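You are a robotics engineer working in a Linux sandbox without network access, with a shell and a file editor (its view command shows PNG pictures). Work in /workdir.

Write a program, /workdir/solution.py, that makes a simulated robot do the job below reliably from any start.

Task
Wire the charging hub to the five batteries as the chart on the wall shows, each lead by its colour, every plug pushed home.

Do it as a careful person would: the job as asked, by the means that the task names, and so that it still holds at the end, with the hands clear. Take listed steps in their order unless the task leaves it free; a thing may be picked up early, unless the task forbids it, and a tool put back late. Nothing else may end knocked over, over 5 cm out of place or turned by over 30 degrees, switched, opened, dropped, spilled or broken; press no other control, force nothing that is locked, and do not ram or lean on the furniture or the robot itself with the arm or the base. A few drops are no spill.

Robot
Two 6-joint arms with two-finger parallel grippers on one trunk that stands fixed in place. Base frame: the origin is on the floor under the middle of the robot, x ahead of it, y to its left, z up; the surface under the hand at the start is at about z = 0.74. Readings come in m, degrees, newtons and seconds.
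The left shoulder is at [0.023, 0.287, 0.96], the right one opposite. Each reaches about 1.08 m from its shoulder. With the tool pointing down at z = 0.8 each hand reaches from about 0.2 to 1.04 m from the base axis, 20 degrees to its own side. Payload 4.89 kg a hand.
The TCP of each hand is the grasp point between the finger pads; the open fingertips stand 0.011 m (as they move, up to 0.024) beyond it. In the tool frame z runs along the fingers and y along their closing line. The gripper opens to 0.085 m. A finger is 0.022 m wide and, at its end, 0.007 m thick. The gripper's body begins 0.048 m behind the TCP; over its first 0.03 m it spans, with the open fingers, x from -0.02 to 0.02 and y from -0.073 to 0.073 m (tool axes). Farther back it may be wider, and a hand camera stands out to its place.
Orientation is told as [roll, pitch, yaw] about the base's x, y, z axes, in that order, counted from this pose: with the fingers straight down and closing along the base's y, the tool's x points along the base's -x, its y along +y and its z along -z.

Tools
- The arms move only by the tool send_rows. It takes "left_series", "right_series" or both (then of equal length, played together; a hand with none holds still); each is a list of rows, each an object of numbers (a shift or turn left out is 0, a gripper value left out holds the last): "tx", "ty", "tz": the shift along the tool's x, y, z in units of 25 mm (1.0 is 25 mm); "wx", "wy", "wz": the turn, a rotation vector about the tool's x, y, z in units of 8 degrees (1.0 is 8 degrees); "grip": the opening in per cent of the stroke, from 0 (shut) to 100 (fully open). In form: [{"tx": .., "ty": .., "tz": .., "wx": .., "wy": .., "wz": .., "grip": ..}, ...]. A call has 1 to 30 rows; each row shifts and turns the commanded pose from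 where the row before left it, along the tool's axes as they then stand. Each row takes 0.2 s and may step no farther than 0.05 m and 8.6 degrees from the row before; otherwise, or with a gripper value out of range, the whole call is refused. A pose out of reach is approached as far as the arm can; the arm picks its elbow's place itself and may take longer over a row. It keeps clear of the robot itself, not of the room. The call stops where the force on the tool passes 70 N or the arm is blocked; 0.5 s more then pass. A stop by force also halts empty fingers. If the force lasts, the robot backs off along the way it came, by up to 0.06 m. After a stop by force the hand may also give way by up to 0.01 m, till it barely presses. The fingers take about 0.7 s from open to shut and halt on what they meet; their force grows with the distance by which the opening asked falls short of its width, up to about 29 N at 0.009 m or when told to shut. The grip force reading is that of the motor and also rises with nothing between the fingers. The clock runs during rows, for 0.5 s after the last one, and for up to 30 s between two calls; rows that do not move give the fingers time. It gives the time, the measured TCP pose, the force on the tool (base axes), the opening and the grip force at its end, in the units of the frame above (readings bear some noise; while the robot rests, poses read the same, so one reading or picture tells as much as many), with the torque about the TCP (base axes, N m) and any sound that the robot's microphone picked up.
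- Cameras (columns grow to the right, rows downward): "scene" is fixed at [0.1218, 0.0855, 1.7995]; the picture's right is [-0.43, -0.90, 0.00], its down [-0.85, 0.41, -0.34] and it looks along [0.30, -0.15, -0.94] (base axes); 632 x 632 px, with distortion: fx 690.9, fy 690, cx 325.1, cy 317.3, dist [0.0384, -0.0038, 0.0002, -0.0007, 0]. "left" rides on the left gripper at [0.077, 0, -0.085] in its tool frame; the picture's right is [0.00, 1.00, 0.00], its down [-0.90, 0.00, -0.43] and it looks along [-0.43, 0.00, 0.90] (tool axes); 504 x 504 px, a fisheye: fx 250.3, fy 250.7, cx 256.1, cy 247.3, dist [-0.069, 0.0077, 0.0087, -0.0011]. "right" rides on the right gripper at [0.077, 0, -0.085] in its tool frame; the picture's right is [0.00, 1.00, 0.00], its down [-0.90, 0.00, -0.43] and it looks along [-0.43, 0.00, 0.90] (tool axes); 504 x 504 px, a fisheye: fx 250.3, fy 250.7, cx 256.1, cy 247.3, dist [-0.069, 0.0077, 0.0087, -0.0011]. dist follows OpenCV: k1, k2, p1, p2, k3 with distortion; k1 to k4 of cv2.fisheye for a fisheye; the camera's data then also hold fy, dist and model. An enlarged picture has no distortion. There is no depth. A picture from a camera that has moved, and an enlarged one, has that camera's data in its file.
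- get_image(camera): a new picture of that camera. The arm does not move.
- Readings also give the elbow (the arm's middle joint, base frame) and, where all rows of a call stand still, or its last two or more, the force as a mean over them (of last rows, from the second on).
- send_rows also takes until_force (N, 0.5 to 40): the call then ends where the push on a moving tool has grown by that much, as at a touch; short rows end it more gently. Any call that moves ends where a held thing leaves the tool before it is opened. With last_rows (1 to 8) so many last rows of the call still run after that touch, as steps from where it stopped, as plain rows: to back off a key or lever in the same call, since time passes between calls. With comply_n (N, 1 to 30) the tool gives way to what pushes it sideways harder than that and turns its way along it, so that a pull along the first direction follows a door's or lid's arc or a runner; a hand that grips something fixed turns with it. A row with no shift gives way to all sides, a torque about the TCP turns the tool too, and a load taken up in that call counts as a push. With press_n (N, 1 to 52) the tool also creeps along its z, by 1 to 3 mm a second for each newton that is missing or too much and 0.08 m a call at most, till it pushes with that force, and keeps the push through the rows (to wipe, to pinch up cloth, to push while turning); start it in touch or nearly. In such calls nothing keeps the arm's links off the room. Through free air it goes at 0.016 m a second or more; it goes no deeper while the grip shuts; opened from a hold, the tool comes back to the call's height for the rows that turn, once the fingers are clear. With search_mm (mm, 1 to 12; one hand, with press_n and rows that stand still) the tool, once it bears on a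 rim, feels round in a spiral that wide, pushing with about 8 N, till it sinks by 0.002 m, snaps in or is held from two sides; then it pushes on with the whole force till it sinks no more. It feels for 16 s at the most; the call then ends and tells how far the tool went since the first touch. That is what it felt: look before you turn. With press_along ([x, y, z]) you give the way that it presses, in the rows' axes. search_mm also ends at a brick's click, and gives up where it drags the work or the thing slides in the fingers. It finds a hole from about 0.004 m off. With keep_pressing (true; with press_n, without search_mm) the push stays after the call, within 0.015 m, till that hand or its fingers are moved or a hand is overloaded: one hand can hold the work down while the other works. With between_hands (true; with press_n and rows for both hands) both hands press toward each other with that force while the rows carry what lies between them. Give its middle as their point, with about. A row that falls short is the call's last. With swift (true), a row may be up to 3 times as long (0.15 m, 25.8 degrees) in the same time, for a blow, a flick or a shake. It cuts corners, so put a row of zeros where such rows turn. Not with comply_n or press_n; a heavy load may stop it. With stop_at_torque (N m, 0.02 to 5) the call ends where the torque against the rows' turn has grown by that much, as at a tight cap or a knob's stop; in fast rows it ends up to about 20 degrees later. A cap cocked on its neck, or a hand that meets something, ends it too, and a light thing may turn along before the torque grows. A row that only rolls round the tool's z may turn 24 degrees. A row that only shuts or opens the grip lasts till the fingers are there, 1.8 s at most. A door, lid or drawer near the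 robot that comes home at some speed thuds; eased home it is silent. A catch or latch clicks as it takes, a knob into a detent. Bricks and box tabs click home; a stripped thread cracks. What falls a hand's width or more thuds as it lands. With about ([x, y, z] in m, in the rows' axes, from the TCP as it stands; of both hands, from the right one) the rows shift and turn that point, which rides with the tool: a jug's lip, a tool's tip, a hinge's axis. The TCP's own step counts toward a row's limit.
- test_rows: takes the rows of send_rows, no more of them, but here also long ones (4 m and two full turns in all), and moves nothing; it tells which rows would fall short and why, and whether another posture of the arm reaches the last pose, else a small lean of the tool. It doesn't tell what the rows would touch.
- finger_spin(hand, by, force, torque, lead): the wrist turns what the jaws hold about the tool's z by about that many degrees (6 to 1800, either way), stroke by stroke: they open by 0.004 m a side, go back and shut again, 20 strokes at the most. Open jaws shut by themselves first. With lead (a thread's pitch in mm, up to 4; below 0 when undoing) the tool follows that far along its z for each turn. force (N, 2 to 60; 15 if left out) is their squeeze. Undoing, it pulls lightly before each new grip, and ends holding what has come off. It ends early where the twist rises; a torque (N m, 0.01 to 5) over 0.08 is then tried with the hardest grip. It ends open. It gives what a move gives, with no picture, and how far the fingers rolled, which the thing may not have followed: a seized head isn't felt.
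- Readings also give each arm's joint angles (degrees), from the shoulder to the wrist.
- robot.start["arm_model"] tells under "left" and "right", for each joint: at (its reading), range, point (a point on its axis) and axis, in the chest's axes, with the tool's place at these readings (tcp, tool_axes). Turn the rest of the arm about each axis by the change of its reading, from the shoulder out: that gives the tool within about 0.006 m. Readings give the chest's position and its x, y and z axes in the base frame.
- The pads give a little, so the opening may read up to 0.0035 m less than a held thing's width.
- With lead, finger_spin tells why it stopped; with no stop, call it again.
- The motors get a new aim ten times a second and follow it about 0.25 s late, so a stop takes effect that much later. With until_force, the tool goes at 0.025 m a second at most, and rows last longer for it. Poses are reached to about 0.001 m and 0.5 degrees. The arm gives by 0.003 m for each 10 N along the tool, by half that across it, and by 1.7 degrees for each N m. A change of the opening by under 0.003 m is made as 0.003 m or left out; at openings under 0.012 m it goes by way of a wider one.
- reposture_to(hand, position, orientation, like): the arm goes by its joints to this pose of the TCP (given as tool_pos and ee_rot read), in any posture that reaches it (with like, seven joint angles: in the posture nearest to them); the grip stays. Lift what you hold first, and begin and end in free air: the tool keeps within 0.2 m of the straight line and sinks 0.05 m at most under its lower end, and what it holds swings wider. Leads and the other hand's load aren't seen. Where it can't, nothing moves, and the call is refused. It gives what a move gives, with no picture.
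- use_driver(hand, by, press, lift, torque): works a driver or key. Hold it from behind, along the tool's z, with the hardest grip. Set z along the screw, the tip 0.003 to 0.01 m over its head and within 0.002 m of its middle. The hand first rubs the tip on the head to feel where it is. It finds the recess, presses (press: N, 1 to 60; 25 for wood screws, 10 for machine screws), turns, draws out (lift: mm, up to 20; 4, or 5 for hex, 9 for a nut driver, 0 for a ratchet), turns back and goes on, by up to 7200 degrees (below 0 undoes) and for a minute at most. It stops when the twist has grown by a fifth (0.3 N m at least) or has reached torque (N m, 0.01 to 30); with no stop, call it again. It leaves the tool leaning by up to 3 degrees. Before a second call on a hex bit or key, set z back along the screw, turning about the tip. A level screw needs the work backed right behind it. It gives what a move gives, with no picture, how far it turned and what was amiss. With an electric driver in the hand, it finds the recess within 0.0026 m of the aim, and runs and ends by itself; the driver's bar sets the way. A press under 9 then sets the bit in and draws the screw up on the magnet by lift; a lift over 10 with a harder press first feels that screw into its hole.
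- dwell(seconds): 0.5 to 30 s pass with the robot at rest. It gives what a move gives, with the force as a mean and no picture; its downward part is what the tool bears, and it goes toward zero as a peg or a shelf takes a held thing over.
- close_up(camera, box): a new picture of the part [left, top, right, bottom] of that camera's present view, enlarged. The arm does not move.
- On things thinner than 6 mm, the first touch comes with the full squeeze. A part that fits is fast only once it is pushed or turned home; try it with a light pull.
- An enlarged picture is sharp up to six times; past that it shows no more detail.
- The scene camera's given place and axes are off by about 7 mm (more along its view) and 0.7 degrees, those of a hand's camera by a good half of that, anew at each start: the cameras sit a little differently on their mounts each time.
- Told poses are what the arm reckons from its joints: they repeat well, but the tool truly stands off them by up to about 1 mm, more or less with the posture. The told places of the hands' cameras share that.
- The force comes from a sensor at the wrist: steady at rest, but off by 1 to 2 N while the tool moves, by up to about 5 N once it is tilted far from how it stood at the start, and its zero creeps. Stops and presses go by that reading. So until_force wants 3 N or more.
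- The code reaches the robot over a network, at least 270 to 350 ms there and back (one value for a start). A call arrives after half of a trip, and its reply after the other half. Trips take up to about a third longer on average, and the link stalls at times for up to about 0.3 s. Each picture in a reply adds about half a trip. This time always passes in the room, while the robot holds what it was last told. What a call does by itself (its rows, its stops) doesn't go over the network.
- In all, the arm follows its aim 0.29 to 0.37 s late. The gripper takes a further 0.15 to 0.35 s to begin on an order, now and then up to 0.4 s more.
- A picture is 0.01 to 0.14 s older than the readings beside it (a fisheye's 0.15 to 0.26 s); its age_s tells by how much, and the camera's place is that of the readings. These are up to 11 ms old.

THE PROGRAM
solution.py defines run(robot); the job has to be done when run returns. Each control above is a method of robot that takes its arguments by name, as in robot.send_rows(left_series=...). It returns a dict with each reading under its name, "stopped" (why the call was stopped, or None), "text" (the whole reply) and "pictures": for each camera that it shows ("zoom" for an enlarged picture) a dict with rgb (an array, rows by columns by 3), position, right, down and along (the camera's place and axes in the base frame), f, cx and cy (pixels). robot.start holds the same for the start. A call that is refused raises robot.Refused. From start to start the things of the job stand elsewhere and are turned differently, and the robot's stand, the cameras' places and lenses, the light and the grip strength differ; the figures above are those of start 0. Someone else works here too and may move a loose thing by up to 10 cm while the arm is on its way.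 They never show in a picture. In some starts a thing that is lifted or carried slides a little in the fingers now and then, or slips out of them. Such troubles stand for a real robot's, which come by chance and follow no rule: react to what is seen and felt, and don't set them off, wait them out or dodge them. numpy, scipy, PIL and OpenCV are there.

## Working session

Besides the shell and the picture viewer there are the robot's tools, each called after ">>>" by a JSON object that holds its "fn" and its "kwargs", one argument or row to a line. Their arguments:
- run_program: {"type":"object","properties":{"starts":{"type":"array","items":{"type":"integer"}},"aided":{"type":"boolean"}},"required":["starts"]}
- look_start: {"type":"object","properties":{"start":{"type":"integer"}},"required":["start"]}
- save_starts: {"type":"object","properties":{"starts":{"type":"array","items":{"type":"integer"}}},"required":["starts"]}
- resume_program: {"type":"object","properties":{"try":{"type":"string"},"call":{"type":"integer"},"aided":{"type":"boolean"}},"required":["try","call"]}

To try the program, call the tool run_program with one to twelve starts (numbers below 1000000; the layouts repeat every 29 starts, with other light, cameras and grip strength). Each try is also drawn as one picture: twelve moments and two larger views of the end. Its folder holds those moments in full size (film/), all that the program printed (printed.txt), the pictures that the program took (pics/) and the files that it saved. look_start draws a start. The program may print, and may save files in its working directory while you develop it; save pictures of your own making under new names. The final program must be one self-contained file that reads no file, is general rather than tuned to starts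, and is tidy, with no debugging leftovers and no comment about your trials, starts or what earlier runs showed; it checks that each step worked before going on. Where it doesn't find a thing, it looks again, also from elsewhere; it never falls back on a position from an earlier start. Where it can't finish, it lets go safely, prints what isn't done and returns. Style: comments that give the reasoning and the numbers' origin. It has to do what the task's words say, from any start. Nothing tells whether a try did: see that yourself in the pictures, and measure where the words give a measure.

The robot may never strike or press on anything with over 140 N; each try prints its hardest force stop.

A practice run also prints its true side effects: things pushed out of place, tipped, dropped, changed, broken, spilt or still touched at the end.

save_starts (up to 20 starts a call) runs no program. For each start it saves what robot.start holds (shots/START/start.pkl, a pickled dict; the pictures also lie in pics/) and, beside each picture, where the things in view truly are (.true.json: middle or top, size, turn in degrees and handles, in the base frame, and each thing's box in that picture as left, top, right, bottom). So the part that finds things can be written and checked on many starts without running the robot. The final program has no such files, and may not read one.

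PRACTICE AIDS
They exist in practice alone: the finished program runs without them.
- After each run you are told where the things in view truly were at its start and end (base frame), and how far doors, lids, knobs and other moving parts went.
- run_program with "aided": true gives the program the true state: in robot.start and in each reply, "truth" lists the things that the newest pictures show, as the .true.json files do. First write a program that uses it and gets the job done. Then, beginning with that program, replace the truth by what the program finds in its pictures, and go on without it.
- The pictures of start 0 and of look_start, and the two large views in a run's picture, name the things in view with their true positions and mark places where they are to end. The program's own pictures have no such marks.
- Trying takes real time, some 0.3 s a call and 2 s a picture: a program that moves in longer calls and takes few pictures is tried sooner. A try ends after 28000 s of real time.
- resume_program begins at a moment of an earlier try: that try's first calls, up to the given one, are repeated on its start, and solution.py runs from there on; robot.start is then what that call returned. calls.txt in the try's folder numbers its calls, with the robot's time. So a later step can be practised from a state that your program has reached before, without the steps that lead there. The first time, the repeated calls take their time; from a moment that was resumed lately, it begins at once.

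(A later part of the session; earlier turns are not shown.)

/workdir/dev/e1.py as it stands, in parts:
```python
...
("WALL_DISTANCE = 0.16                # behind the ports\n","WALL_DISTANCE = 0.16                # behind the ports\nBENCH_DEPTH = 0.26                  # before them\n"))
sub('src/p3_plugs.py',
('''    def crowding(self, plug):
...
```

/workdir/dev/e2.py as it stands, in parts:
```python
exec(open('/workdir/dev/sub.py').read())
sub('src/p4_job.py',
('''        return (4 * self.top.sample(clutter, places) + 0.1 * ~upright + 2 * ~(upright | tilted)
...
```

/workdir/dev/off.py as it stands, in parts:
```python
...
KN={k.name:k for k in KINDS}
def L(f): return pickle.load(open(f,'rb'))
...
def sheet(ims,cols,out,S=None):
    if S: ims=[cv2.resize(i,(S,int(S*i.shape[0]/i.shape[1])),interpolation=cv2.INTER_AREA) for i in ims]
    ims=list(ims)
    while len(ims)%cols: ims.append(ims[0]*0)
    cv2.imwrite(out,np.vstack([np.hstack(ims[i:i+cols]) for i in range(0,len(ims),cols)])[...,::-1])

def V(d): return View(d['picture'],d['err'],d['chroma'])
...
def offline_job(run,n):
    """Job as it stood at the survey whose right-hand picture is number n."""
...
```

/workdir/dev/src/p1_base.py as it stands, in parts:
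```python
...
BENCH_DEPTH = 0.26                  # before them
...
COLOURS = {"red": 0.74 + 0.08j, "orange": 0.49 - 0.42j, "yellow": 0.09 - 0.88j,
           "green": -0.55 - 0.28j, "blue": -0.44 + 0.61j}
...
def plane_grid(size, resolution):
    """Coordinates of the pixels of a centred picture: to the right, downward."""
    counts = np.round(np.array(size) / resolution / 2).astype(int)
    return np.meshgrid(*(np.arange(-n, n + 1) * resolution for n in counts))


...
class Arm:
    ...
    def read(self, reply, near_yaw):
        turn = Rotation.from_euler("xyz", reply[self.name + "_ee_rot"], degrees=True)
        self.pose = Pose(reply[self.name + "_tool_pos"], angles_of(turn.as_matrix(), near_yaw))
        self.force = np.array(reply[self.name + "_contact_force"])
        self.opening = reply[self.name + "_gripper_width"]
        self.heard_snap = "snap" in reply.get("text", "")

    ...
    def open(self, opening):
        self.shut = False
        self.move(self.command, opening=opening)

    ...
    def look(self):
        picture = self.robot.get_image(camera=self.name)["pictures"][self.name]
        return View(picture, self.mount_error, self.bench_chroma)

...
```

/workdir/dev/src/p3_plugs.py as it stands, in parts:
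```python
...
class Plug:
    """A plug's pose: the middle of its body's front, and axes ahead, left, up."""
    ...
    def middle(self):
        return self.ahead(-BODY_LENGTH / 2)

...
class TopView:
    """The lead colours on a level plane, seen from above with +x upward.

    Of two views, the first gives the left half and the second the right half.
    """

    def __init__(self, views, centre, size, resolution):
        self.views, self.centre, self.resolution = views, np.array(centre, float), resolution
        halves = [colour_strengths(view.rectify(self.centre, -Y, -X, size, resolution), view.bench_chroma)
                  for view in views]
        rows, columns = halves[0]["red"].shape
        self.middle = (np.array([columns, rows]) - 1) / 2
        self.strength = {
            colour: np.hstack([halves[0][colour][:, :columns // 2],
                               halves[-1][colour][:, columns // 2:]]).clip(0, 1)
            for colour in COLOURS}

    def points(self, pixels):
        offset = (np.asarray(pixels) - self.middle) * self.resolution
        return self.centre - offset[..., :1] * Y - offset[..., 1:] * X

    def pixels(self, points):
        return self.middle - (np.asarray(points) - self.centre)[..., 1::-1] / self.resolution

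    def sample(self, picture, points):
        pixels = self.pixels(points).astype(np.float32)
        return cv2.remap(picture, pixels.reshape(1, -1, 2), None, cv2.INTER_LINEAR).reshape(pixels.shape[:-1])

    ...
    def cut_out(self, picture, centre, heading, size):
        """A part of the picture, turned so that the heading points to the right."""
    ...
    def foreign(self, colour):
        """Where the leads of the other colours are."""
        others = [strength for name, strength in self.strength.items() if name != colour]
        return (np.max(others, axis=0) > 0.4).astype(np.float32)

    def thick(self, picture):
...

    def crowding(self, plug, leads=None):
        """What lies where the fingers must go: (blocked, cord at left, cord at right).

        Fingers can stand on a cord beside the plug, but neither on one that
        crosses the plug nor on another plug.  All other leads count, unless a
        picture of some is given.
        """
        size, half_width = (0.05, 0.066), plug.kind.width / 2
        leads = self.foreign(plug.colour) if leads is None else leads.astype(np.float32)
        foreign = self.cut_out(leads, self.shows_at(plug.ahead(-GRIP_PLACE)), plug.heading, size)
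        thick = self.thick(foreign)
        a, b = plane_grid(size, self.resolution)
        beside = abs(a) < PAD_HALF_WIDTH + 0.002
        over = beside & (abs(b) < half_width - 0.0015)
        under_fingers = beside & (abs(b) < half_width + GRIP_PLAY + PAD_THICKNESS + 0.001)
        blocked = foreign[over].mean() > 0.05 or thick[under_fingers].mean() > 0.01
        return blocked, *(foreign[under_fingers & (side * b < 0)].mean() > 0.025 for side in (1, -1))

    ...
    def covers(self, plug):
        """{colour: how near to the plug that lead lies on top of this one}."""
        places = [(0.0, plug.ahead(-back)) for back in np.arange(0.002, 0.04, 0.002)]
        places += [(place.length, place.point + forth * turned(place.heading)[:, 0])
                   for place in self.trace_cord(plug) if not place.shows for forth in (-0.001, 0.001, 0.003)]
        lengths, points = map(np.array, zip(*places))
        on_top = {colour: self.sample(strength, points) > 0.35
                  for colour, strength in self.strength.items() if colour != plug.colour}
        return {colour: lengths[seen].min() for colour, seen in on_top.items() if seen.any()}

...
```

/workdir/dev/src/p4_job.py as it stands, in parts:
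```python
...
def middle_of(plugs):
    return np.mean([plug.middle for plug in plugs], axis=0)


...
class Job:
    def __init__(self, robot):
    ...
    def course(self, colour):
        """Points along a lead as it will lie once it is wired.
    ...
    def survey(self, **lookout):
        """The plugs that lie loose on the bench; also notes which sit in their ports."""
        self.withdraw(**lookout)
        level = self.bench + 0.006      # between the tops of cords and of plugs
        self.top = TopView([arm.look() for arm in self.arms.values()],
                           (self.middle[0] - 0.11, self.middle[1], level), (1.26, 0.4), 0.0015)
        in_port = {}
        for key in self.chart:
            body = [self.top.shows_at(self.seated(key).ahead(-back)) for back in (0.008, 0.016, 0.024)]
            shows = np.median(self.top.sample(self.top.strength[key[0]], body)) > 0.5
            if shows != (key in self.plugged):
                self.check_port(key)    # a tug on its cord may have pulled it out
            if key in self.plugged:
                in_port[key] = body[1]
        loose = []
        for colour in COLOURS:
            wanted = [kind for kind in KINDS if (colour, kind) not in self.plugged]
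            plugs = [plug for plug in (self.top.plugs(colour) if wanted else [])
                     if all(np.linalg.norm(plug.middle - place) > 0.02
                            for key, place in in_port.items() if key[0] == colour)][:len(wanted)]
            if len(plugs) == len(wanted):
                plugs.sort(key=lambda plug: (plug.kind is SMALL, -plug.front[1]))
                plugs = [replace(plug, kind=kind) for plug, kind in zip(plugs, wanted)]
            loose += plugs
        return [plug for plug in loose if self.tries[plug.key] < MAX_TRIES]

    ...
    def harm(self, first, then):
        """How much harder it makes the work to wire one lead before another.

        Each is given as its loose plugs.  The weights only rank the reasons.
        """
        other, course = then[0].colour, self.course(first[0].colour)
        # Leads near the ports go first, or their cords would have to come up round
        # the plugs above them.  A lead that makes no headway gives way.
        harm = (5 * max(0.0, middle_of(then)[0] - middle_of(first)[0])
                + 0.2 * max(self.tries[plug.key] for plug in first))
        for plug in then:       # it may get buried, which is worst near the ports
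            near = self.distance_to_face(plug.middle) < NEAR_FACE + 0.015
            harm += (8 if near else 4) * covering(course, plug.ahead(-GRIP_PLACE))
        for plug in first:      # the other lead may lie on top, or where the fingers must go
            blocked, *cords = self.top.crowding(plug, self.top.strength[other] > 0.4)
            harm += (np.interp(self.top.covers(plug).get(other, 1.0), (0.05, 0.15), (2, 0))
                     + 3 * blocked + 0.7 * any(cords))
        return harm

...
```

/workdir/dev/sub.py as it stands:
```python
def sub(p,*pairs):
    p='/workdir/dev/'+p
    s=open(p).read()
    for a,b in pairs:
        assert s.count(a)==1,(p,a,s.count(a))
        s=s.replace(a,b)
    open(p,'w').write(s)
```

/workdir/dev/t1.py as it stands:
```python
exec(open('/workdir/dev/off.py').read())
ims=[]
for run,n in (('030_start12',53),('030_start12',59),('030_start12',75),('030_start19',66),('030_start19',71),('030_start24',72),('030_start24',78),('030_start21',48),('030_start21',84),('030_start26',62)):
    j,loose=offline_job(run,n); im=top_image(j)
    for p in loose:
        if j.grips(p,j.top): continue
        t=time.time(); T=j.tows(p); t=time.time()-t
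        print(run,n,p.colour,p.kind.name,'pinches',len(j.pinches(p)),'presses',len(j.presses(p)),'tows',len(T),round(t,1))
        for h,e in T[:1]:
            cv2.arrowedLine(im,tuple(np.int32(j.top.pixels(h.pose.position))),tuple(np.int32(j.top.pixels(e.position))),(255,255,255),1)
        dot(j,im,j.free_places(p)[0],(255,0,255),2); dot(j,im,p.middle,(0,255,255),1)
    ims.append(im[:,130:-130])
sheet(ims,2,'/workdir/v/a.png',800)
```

View /workdir/v/a.png

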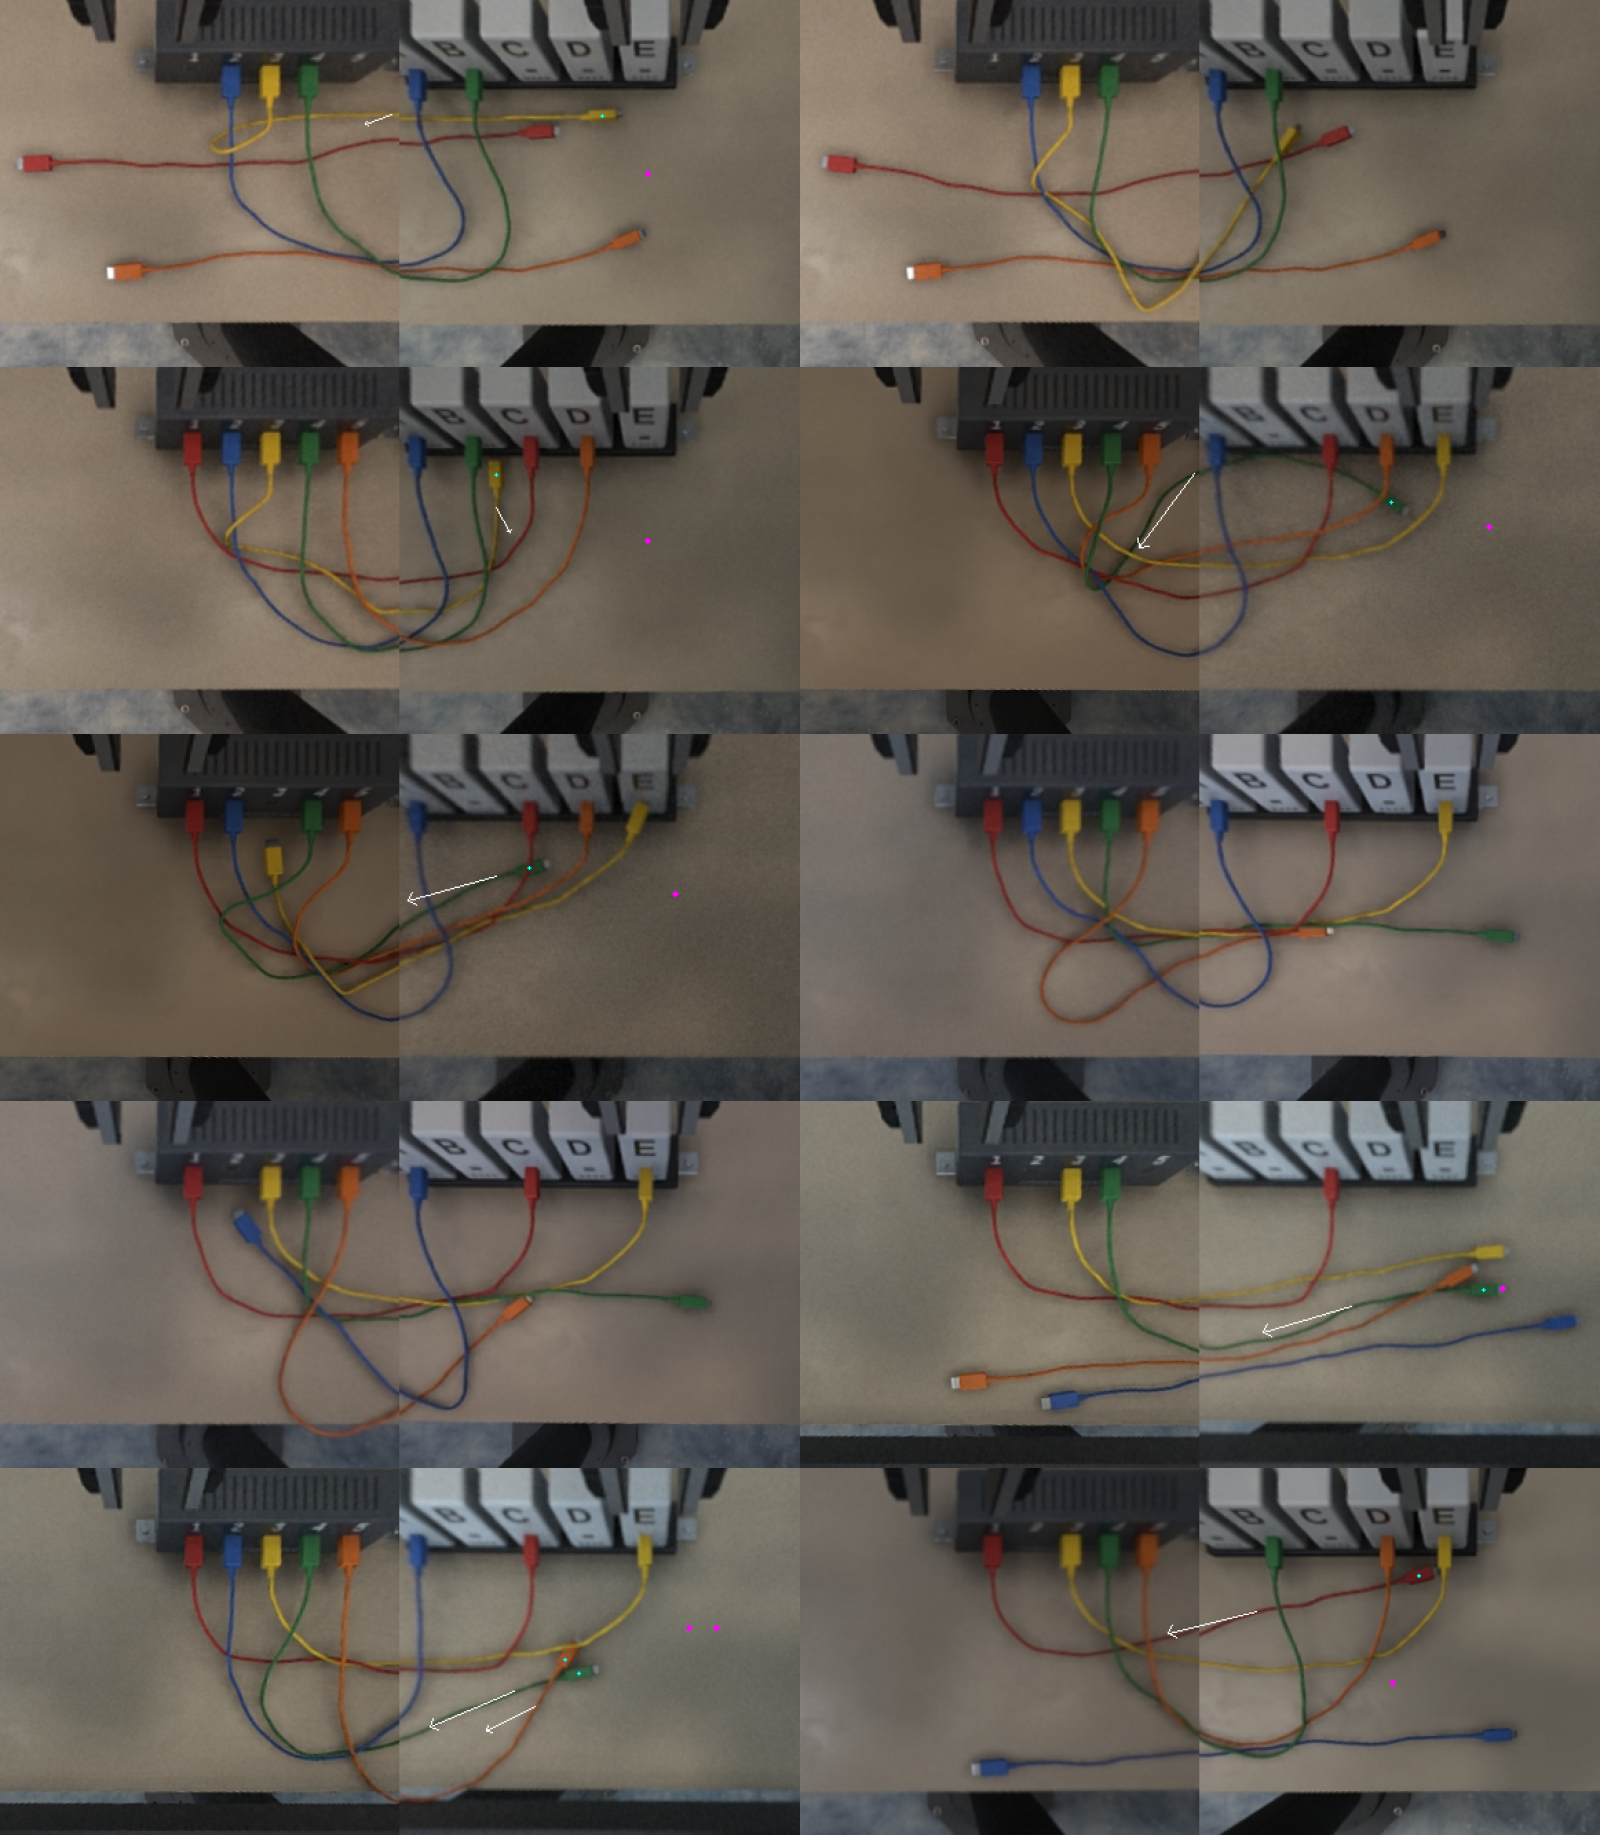

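```bash
cd /workdir; cat > dev/t2.py <<'E'
exec(open('/workdir/dev/off.py').read())
cols=dict(red=(220,0,0),orange=(255,140,0),yellow=(230,230,0),green=(0,180,0),blue=(60,60,255))
ims=[]
for run,n in (('030_start12',59),('030_start19',71),('030_start24',72),('030_start21',84),('030_start26',62)):
    j,loose=offline_job(run,n)
    for th in (0.4,0.22):
        im=np.zeros(j.top.strength['red'].shape+(3,),np.uint8)
        for c in cols: im[j.top.strength[c]>th]=cols[c]
        ims.append(cv2.resize(im[:,160:-160],None,fx=1.5,fy=1.5,interpolation=cv2.INTER_NEAREST))
sheet(ims,2,'/workdir/v/a.png')
E
python dev/t2.py
```

```text
(no output)
```

View /workdir/v/a.png

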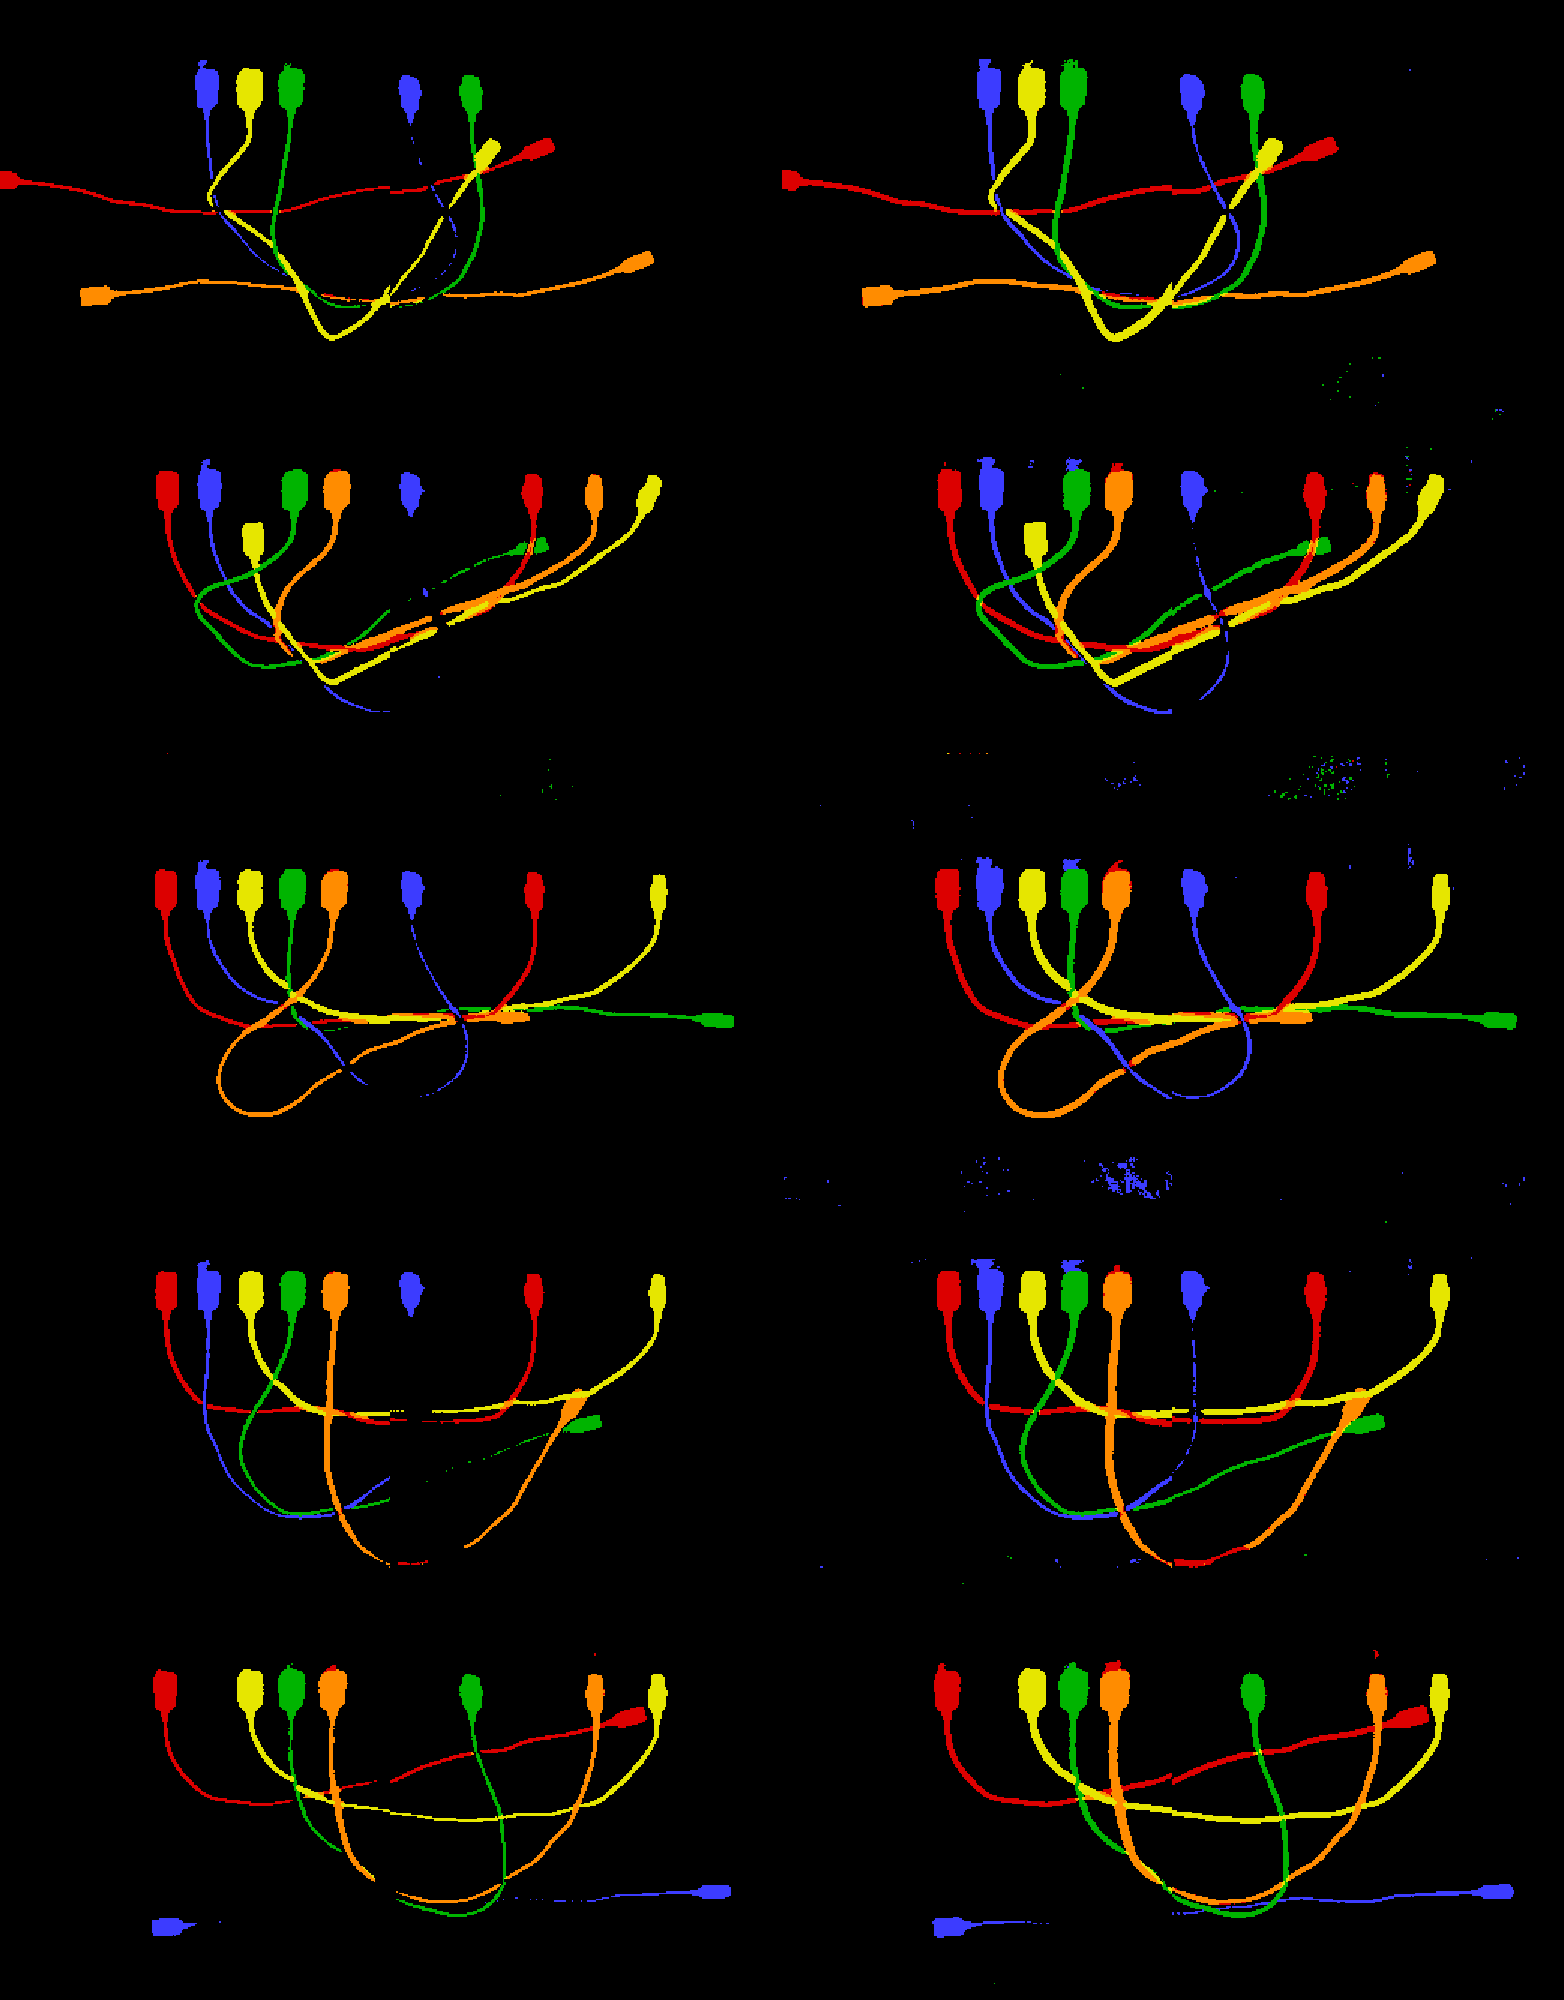

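```bash
cd /workdir; cat > dev/e3.py <<'E'
exec(open('/workdir/dev/sub.py').read())
sub('src/p3_plugs.py',
('''            for colour in COLOURS}

    def points(''','''            for colour in COLOURS}
        # From afar a cord is blurred and pale, so a lead ends at half its own strength.
        smooth = {colour: cv2.GaussianBlur(strength, (0, 0), 0.6)
                  for colour, strength in self.strength.items()}
        peak = cv2.dilate(np.max(list(smooth.values()), axis=0), np.ones((5, 5)))
        self.leads = {colour: (strength > (0.55 * peak).clip(0.12)).astype(np.float32)
                      for colour, strength in smooth.items()}

    def points('''),
('''        others = [strength for name, strength in self.strength.items() if name != colour]
        return (np.max(others, axis=0) > 0.4).astype(np.float32)
''','''        return np.max([lead for name, lead in self.leads.items() if name != colour], axis=0)
'''),
("        leads = self.foreign(plug.colour) if leads is None else leads.astype(np.float32)\n        foreign = self.cut_out(leads,","        foreign = self.leads[other] if other else self.foreign(plug.colour)\n        foreign = self.cut_out(foreign,"),
("def crowding(self, plug, leads=None)","def crowding(self, plug, other=None)"),
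("All other leads count, unless a\n        picture of some is given.","All other leads count, unless the\n        colour of one is given."),
('''        on_top = {colour: self.sample(strength, points) > 0.35
                  for colour, strength in self.strength.items() if colour != plug.colour}
''','''        on_top = {colour: self.sample(lead, points) > 0.5
                  for colour, lead in self.leads.items() if colour != plug.colour}
'''))
sub('src/p4_job.py',("self.top.crowding(plug, self.top.strength[other] > 0.4)","self.top.crowding(plug, other)"))
E
python dev/e3.py; cat > dev/t2.py <<'E'
exec(open('/workdir/dev/off.py').read())
cols=dict(red=(220,0,0),orange=(255,140,0),yellow=(230,230,0),green=(0,180,0),blue=(60,60,255))
ims=[]
for run,n in (('030_start12',59),('030_start19',71),('030_start24',72),('030_start21',84),('030_start26',62),('030_start14',21),('030_start28',21),('023_start7',21)):
    j,loose=offline_job(run,n)
    im=np.zeros(j.top.strength['red'].shape+(3,),np.uint8)
    for c in cols: im[j.top.leads[c]>0]=cols[c]
    ims.append(cv2.resize(im[:,160:-160],None,fx=1.5,fy=1.5,interpolation=cv2.INTER_NEAREST))
sheet(ims,2,'/workdir/v/a.png')
# close-ups: old against new crowding
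diff=0;n=0
for f in sorted(glob.glob('/workdir/runs/030_*/v*_examine.pkl')):
    d=L(f); v=V(d); c,k,front,axes=d['guess']; p=Plug(c,KN[k],front,axes)
    top=TopView([v],np.append(d['point'][:2],d['bench']+0.006),(0.12,0.12),0.001)
    new=top.crowding(p)
    top.leads={c:(s>0.4).astype(np.float32) for c,s in top.strength.items()}
    old=top.crowding(p); n+=1
    if tuple(old)!=tuple(new): print(f[14:],old,new)
print(n)
E
python dev/t2.py
```

```text
030_start16/v049_examine.pkl (np.False_, np.False_, np.False_) (np.False_, np.True_, np.False_)Traceback (most recent call last):
  File "/workdir/dev/t2.py", line 13, in <module>
    d=L(f); v=V(d); c,k,front,axes=d['guess']; p=Plug(c,KN[k],front,axes)
                                   ~^^^^^^^^^
KeyError: 'guess'
```

View /workdir/v/a.png

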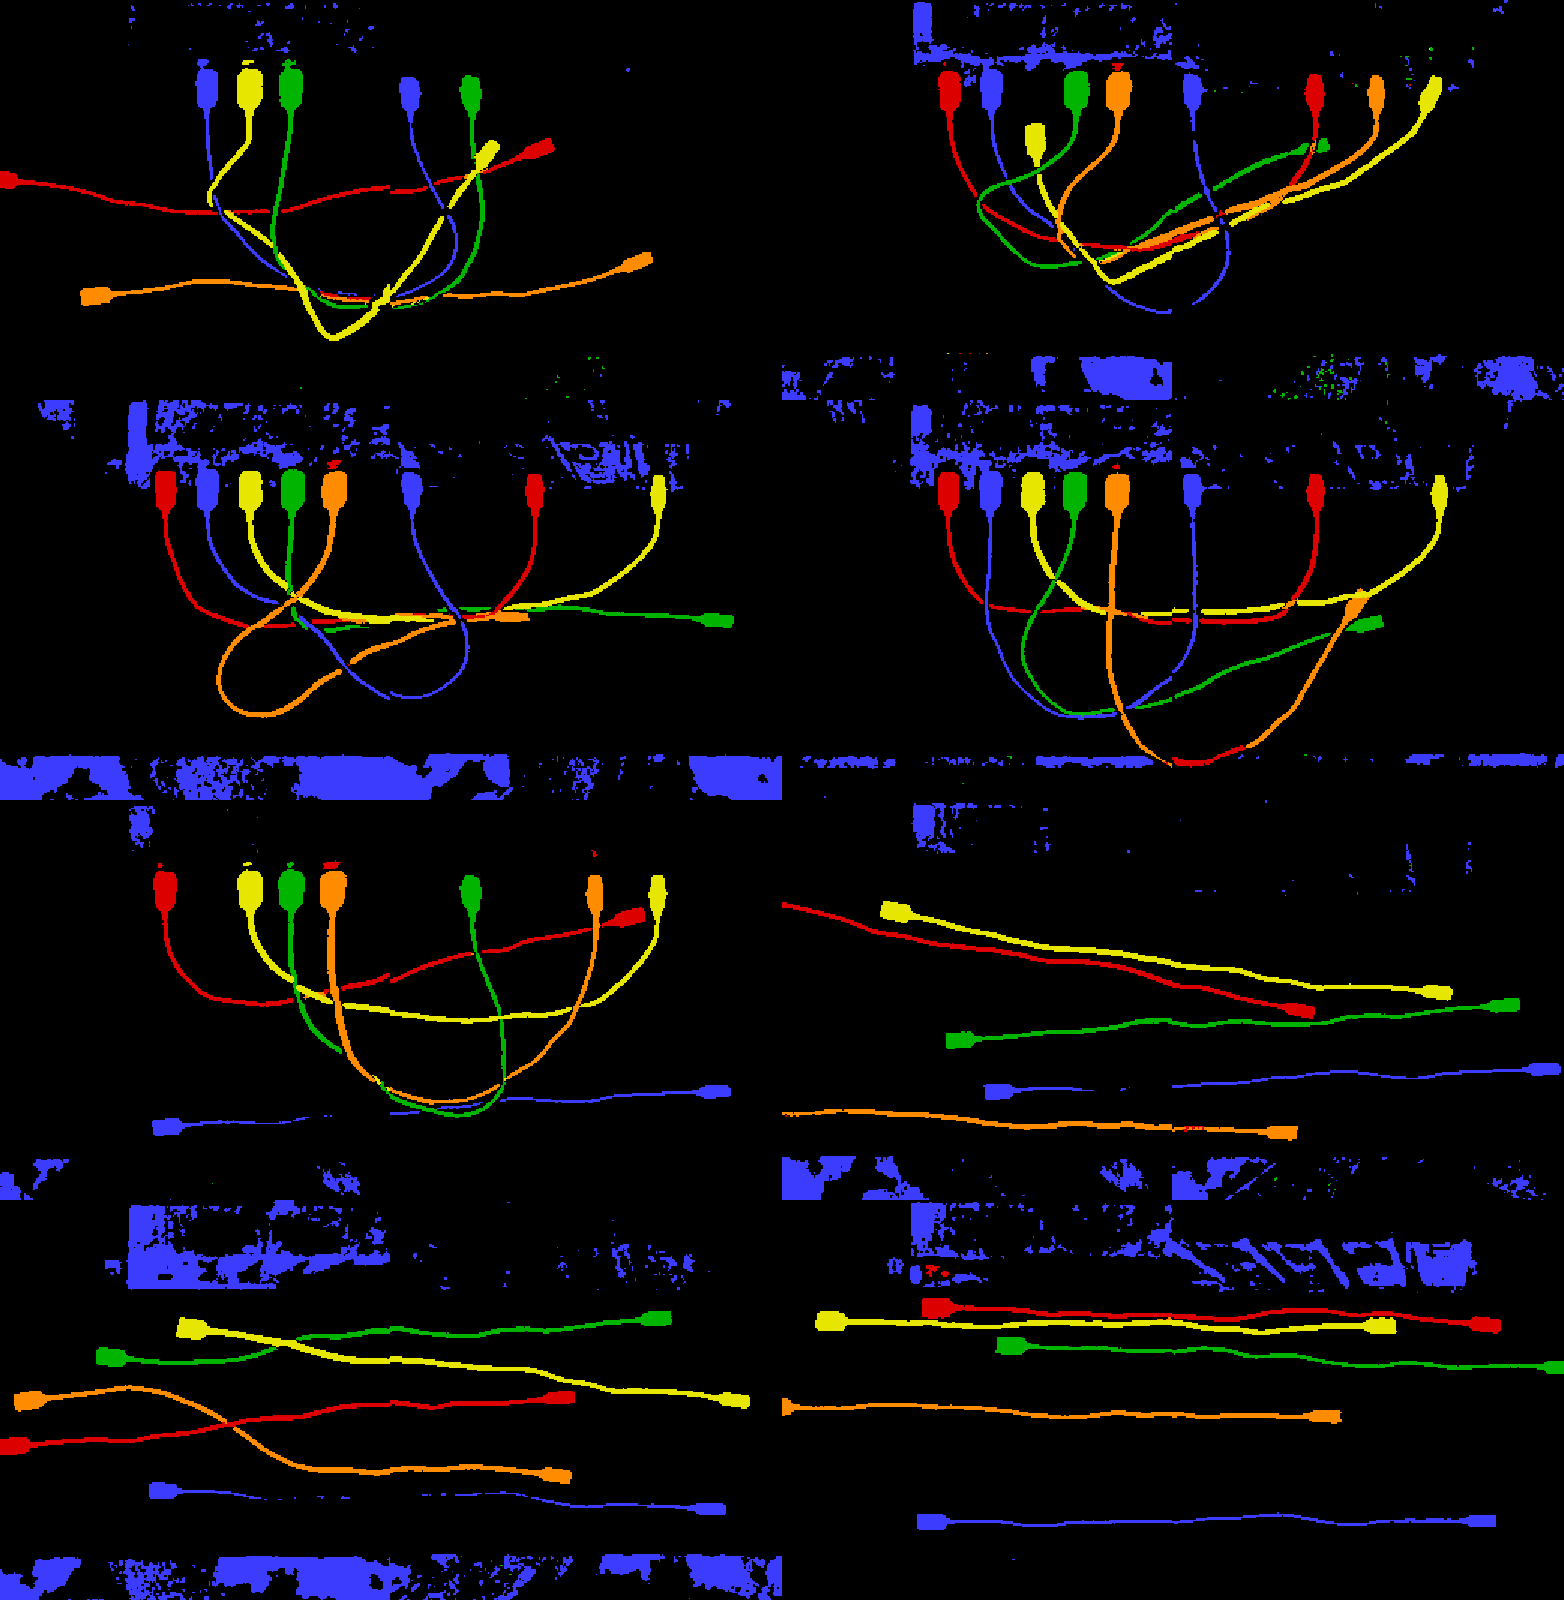

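```bash
cd /workdir; cat > dev/e4.py <<'E'
exec(open('/workdir/dev/sub.py').read())
sub('src/p3_plugs.py',
('''        # From afar a cord is blurred and pale, so a lead ends at half its own strength.
        smooth = {colour: cv2.GaussianBlur(strength, (0, 0), 0.6)
                  for colour, strength in self.strength.items()}
        peak = cv2.dilate(np.max(list(smooth.values()), axis=0), np.ones((5, 5)))
        self.leads = {colour: (strength > (0.55 * peak).clip(0.12)).astype(np.float32)
                      for colour, strength in smooth.items()}
''','''        # A lead ends at half its own strength.  Grey things reach about 0.3.
        smooth = {colour: cv2.GaussianBlur(strength, (0, 0), 0.6)
                  for colour, strength in self.strength.items()}
        peak = cv2.dilate(np.max(list(smooth.values()), axis=0), np.ones((5, 5)))
        x = self.centre[0] - plane_grid(size, resolution)[1]
        least = np.maximum(0.55 * peak, np.where((bare[0] < x) & (x < bare[1]), 0.12, 0.4))
        self.leads = {colour: (strength > least).astype(np.float32)
                      for colour, strength in smooth.items()}
'''),
("    def __init__(self, views, centre, size, resolution):","    def __init__(self, views, centre, size, resolution, bare=(0.0, 0.0)):"),
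('''    Of two views, the first gives the left half and the second the right half.
''','''    Of two views, the first gives the left half and the second the right half.
    From afar cords are blurred and pale; such count too in the range of x that
    is given as bare, where nothing but the bench lies behind them.
'''))
sub('src/p4_job.py',
('''        self.top = TopView([arm.look() for arm in self.arms.values()],
                           (self.middle[0] - 0.11, self.middle[1], level), (1.26, 0.4), 0.0015)
''','''        x, y, _ = self.middle
        self.top = TopView([arm.look() for arm in self.arms.values()], (x - 0.11, y, level),
                           (1.26, 0.4), 0.0015, bare=(x - BENCH_DEPTH + 0.008, x - 0.015))
'''))
E
python dev/e4.py; sed -i "s/    d=L(f); v=V(d); c,k/    d=L(f)\n    if 'guess' not in d: continue\n    v=V(d); c,k/" dev/t2.py; python dev/t2.py; python dev/t1.py; python dev/order.py
```

```text
175
030_start12 53 red small pinches 0 presses 3 tows 59 0.3
030_start12 53 yellow small pinches 0 presses 3 tows 3 0.2
030_start12 75 yellow small pinches 0 presses 0 tows 5 0.1
030_start19 66 green small pinches 5 presses 1 tows 3 0.2
030_start19 71 green small pinches 4 presses 0 tows 42 0.4
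030_start21 48 green small pinches 16 presses 0 tows 15 0.2
030_start21 84 orange small pinches 0 presses 0 tows 15 0.1
030_start21 84 green small pinches 14 presses 0 tows 65 0.3
030_start26 62 red small pinches 0 presses 0 tows 51 0.7
030_start28 gryob 3.8 r>yW(-39):0.4 | nogrip ['gS'] 0.9
030_start26 rygbo 0.1  | nogrip ['rW'] 0.8
030_start25 rbygo 0.7  | nogrip [] 0.6
030_start24 ogyrb 13.0 o>rS(-42):1.0 y>rS(-42):0.3 | nogrip ['rS', 'yW'] 0.8
030_start22 ybogr 4.9 y>oS(-129):1.0 | nogrip ['yW'] 0.8
030_start21 yrogb 2.0  | nogrip ['rS', 'gS'] 0.7
030_start19 goyrb 11.1 g>oS(-105):0.8 o>rS(-131):1.0 y>rS(-131):0.8 | nogrip ['gS'] 0.8
030_start18 gybro 4.9  | nogrip ['rS'] 0.6
030_start17 gyrbo 2.2 y>rS(-48):0.3 | nogrip ['oW'] 0.6
030_start16 ygrbo 0.3  | nogrip ['yS'] 0.7
030_start14 rygbo 3.5 r>yW(-22):0.3 | nogrip ['yW'] 0.8
030_start12 gbyro 2.6  | nogrip ['yS'] 0.9
023_start9 ygorb 0.7  | nogrip ['rS', 'yW'] 0.7
023_start7 rgyob 8.5 r>oS(-126):0.5 y>oS(-126):1.0 | nogrip ['rW', 'yS'] 0.6
023_start5 gryob 3.5  | nogrip ['rW', 'yS'] 0.7
023_start10 yrogb 2.8  | nogrip ['gS'] 0.5
023_start1 gybro 5.6 y>rS(-96):1.0 | nogrip ['yW'] 0.7
013_start8 oyrgb 2.6  | nogrip ['yW', 'yS'] 0.6
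013_start3 rgyob 7.3 r>yS(-51):0.5 | nogrip ['rS', 'bS'] 0.7
013_start27 yrgob 1.1  | nogrip ['rS', 'yS', 'bS'] 0.7
013_start23 ryogb 0.0  | nogrip ['rW', 'bS'] 0.7
012_start6 rygob 0.2  | nogrip [] 0.7
012_start0 ygrob 0.8  | nogrip [] 0.7
```

```bash
cd /workdir; cat > dev/e5.py <<'E'
exec(open('/workdir/dev/sub.py').read())
sub('src/p4_job.py',
('''        other, course = then[0].colour, self.course(first[0].colour)
        # Leads near the ports go first, or their cords would have to come up round
        # the plugs above them.  A lead that makes no headway gives way.
        harm = (5 * max(0.0, middle_of(then)[0] - middle_of(first)[0])
''','''        other, course = then[0].colour, self.course(first[0].colour)
        # A later lead has to come up round the earlier ones.  So those go first that lie
        # near the ports or have little slack, unless they make no headway.
        harm = (5 * max(0.0, middle_of(then)[0] - middle_of(first)[0])
                + 4 * max(0.0, np.ptp(self.course(other)[:, 1]) - np.ptp(course[:, 1]))
'''))
E
python dev/e5.py; python dev/order.py | cut -c1-90; dev/build.sh dev/dbg0.py dev/dbg.py; python -m pyflakes solution.py | head
```

```text
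030_start28 gryob 5.8 r>yW(-39):0.4 | nogrip ['gS'] 0.7
030_start26 rygbo 0.8  | nogrip ['rW'] 0.6
030_start25 rbygo 2.1  | nogrip [] 0.7
030_start24 ogyrb 15.5 o>rS(-42):1.0 y>rS(-42):0.3 | nogrip ['rS', 'yW'] 0.8
030_start22 yborg 6.2 y>oS(-129):1.0 | nogrip ['yW'] 0.6
030_start21 yrogb 2.1  | nogrip ['rS', 'gS'] 0.7
030_start19 goyrb 13.9 g>oS(-105):0.8 o>rS(-131):1.0 y>rS(-131):0.8 | nogrip ['gS'] 0.7
030_start18 ybrgo 6.6 y>gS(-108):0.8 | nogrip ['rS'] 0.7
030_start17 gyrbo 4.3 y>rS(-48):0.3 | nogrip ['oW'] 0.6
030_start16 ygrbo 1.6  | nogrip ['yS'] 0.9
030_start14 rygob 4.2 r>yW(-22):0.3 | nogrip ['yW'] 0.8
030_start12 ygbro 5.6 y>bW(-84):0.5 | nogrip ['yS'] 0.8
023_start9 ygorb 2.2  | nogrip ['rS', 'yW'] 0.7
023_start7 rgyob 9.9 r>oS(-126):0.5 y>oS(-126):1.0 | nogrip ['rW', 'yS'] 0.8
023_start5 gryob 5.6  | nogrip ['rW', 'yS'] 0.8
023_start10 yrobg 2.9  | nogrip ['gS'] 0.6
023_start1 gyrob 8.0 y>rS(-96):1.0 | nogrip ['yW'] 0.7
013_start8 oyrgb 3.6  | nogrip ['yW', 'yS'] 0.9
013_start3 rgyob 8.7 r>yS(-51):0.5 | nogrip ['rS', 'bS'] 0.7
013_start27 yrogb 1.4  | nogrip ['rS', 'yS', 'bS'] 0.6
013_start23 ryogb 0.2  | nogrip ['rW', 'bS'] 0.8
012_start6 rygob 0.7  | nogrip [] 0.7
012_start0 ygrob 1.9  | nogrip [] 0.6
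python3.13: No module named pyflakes
```

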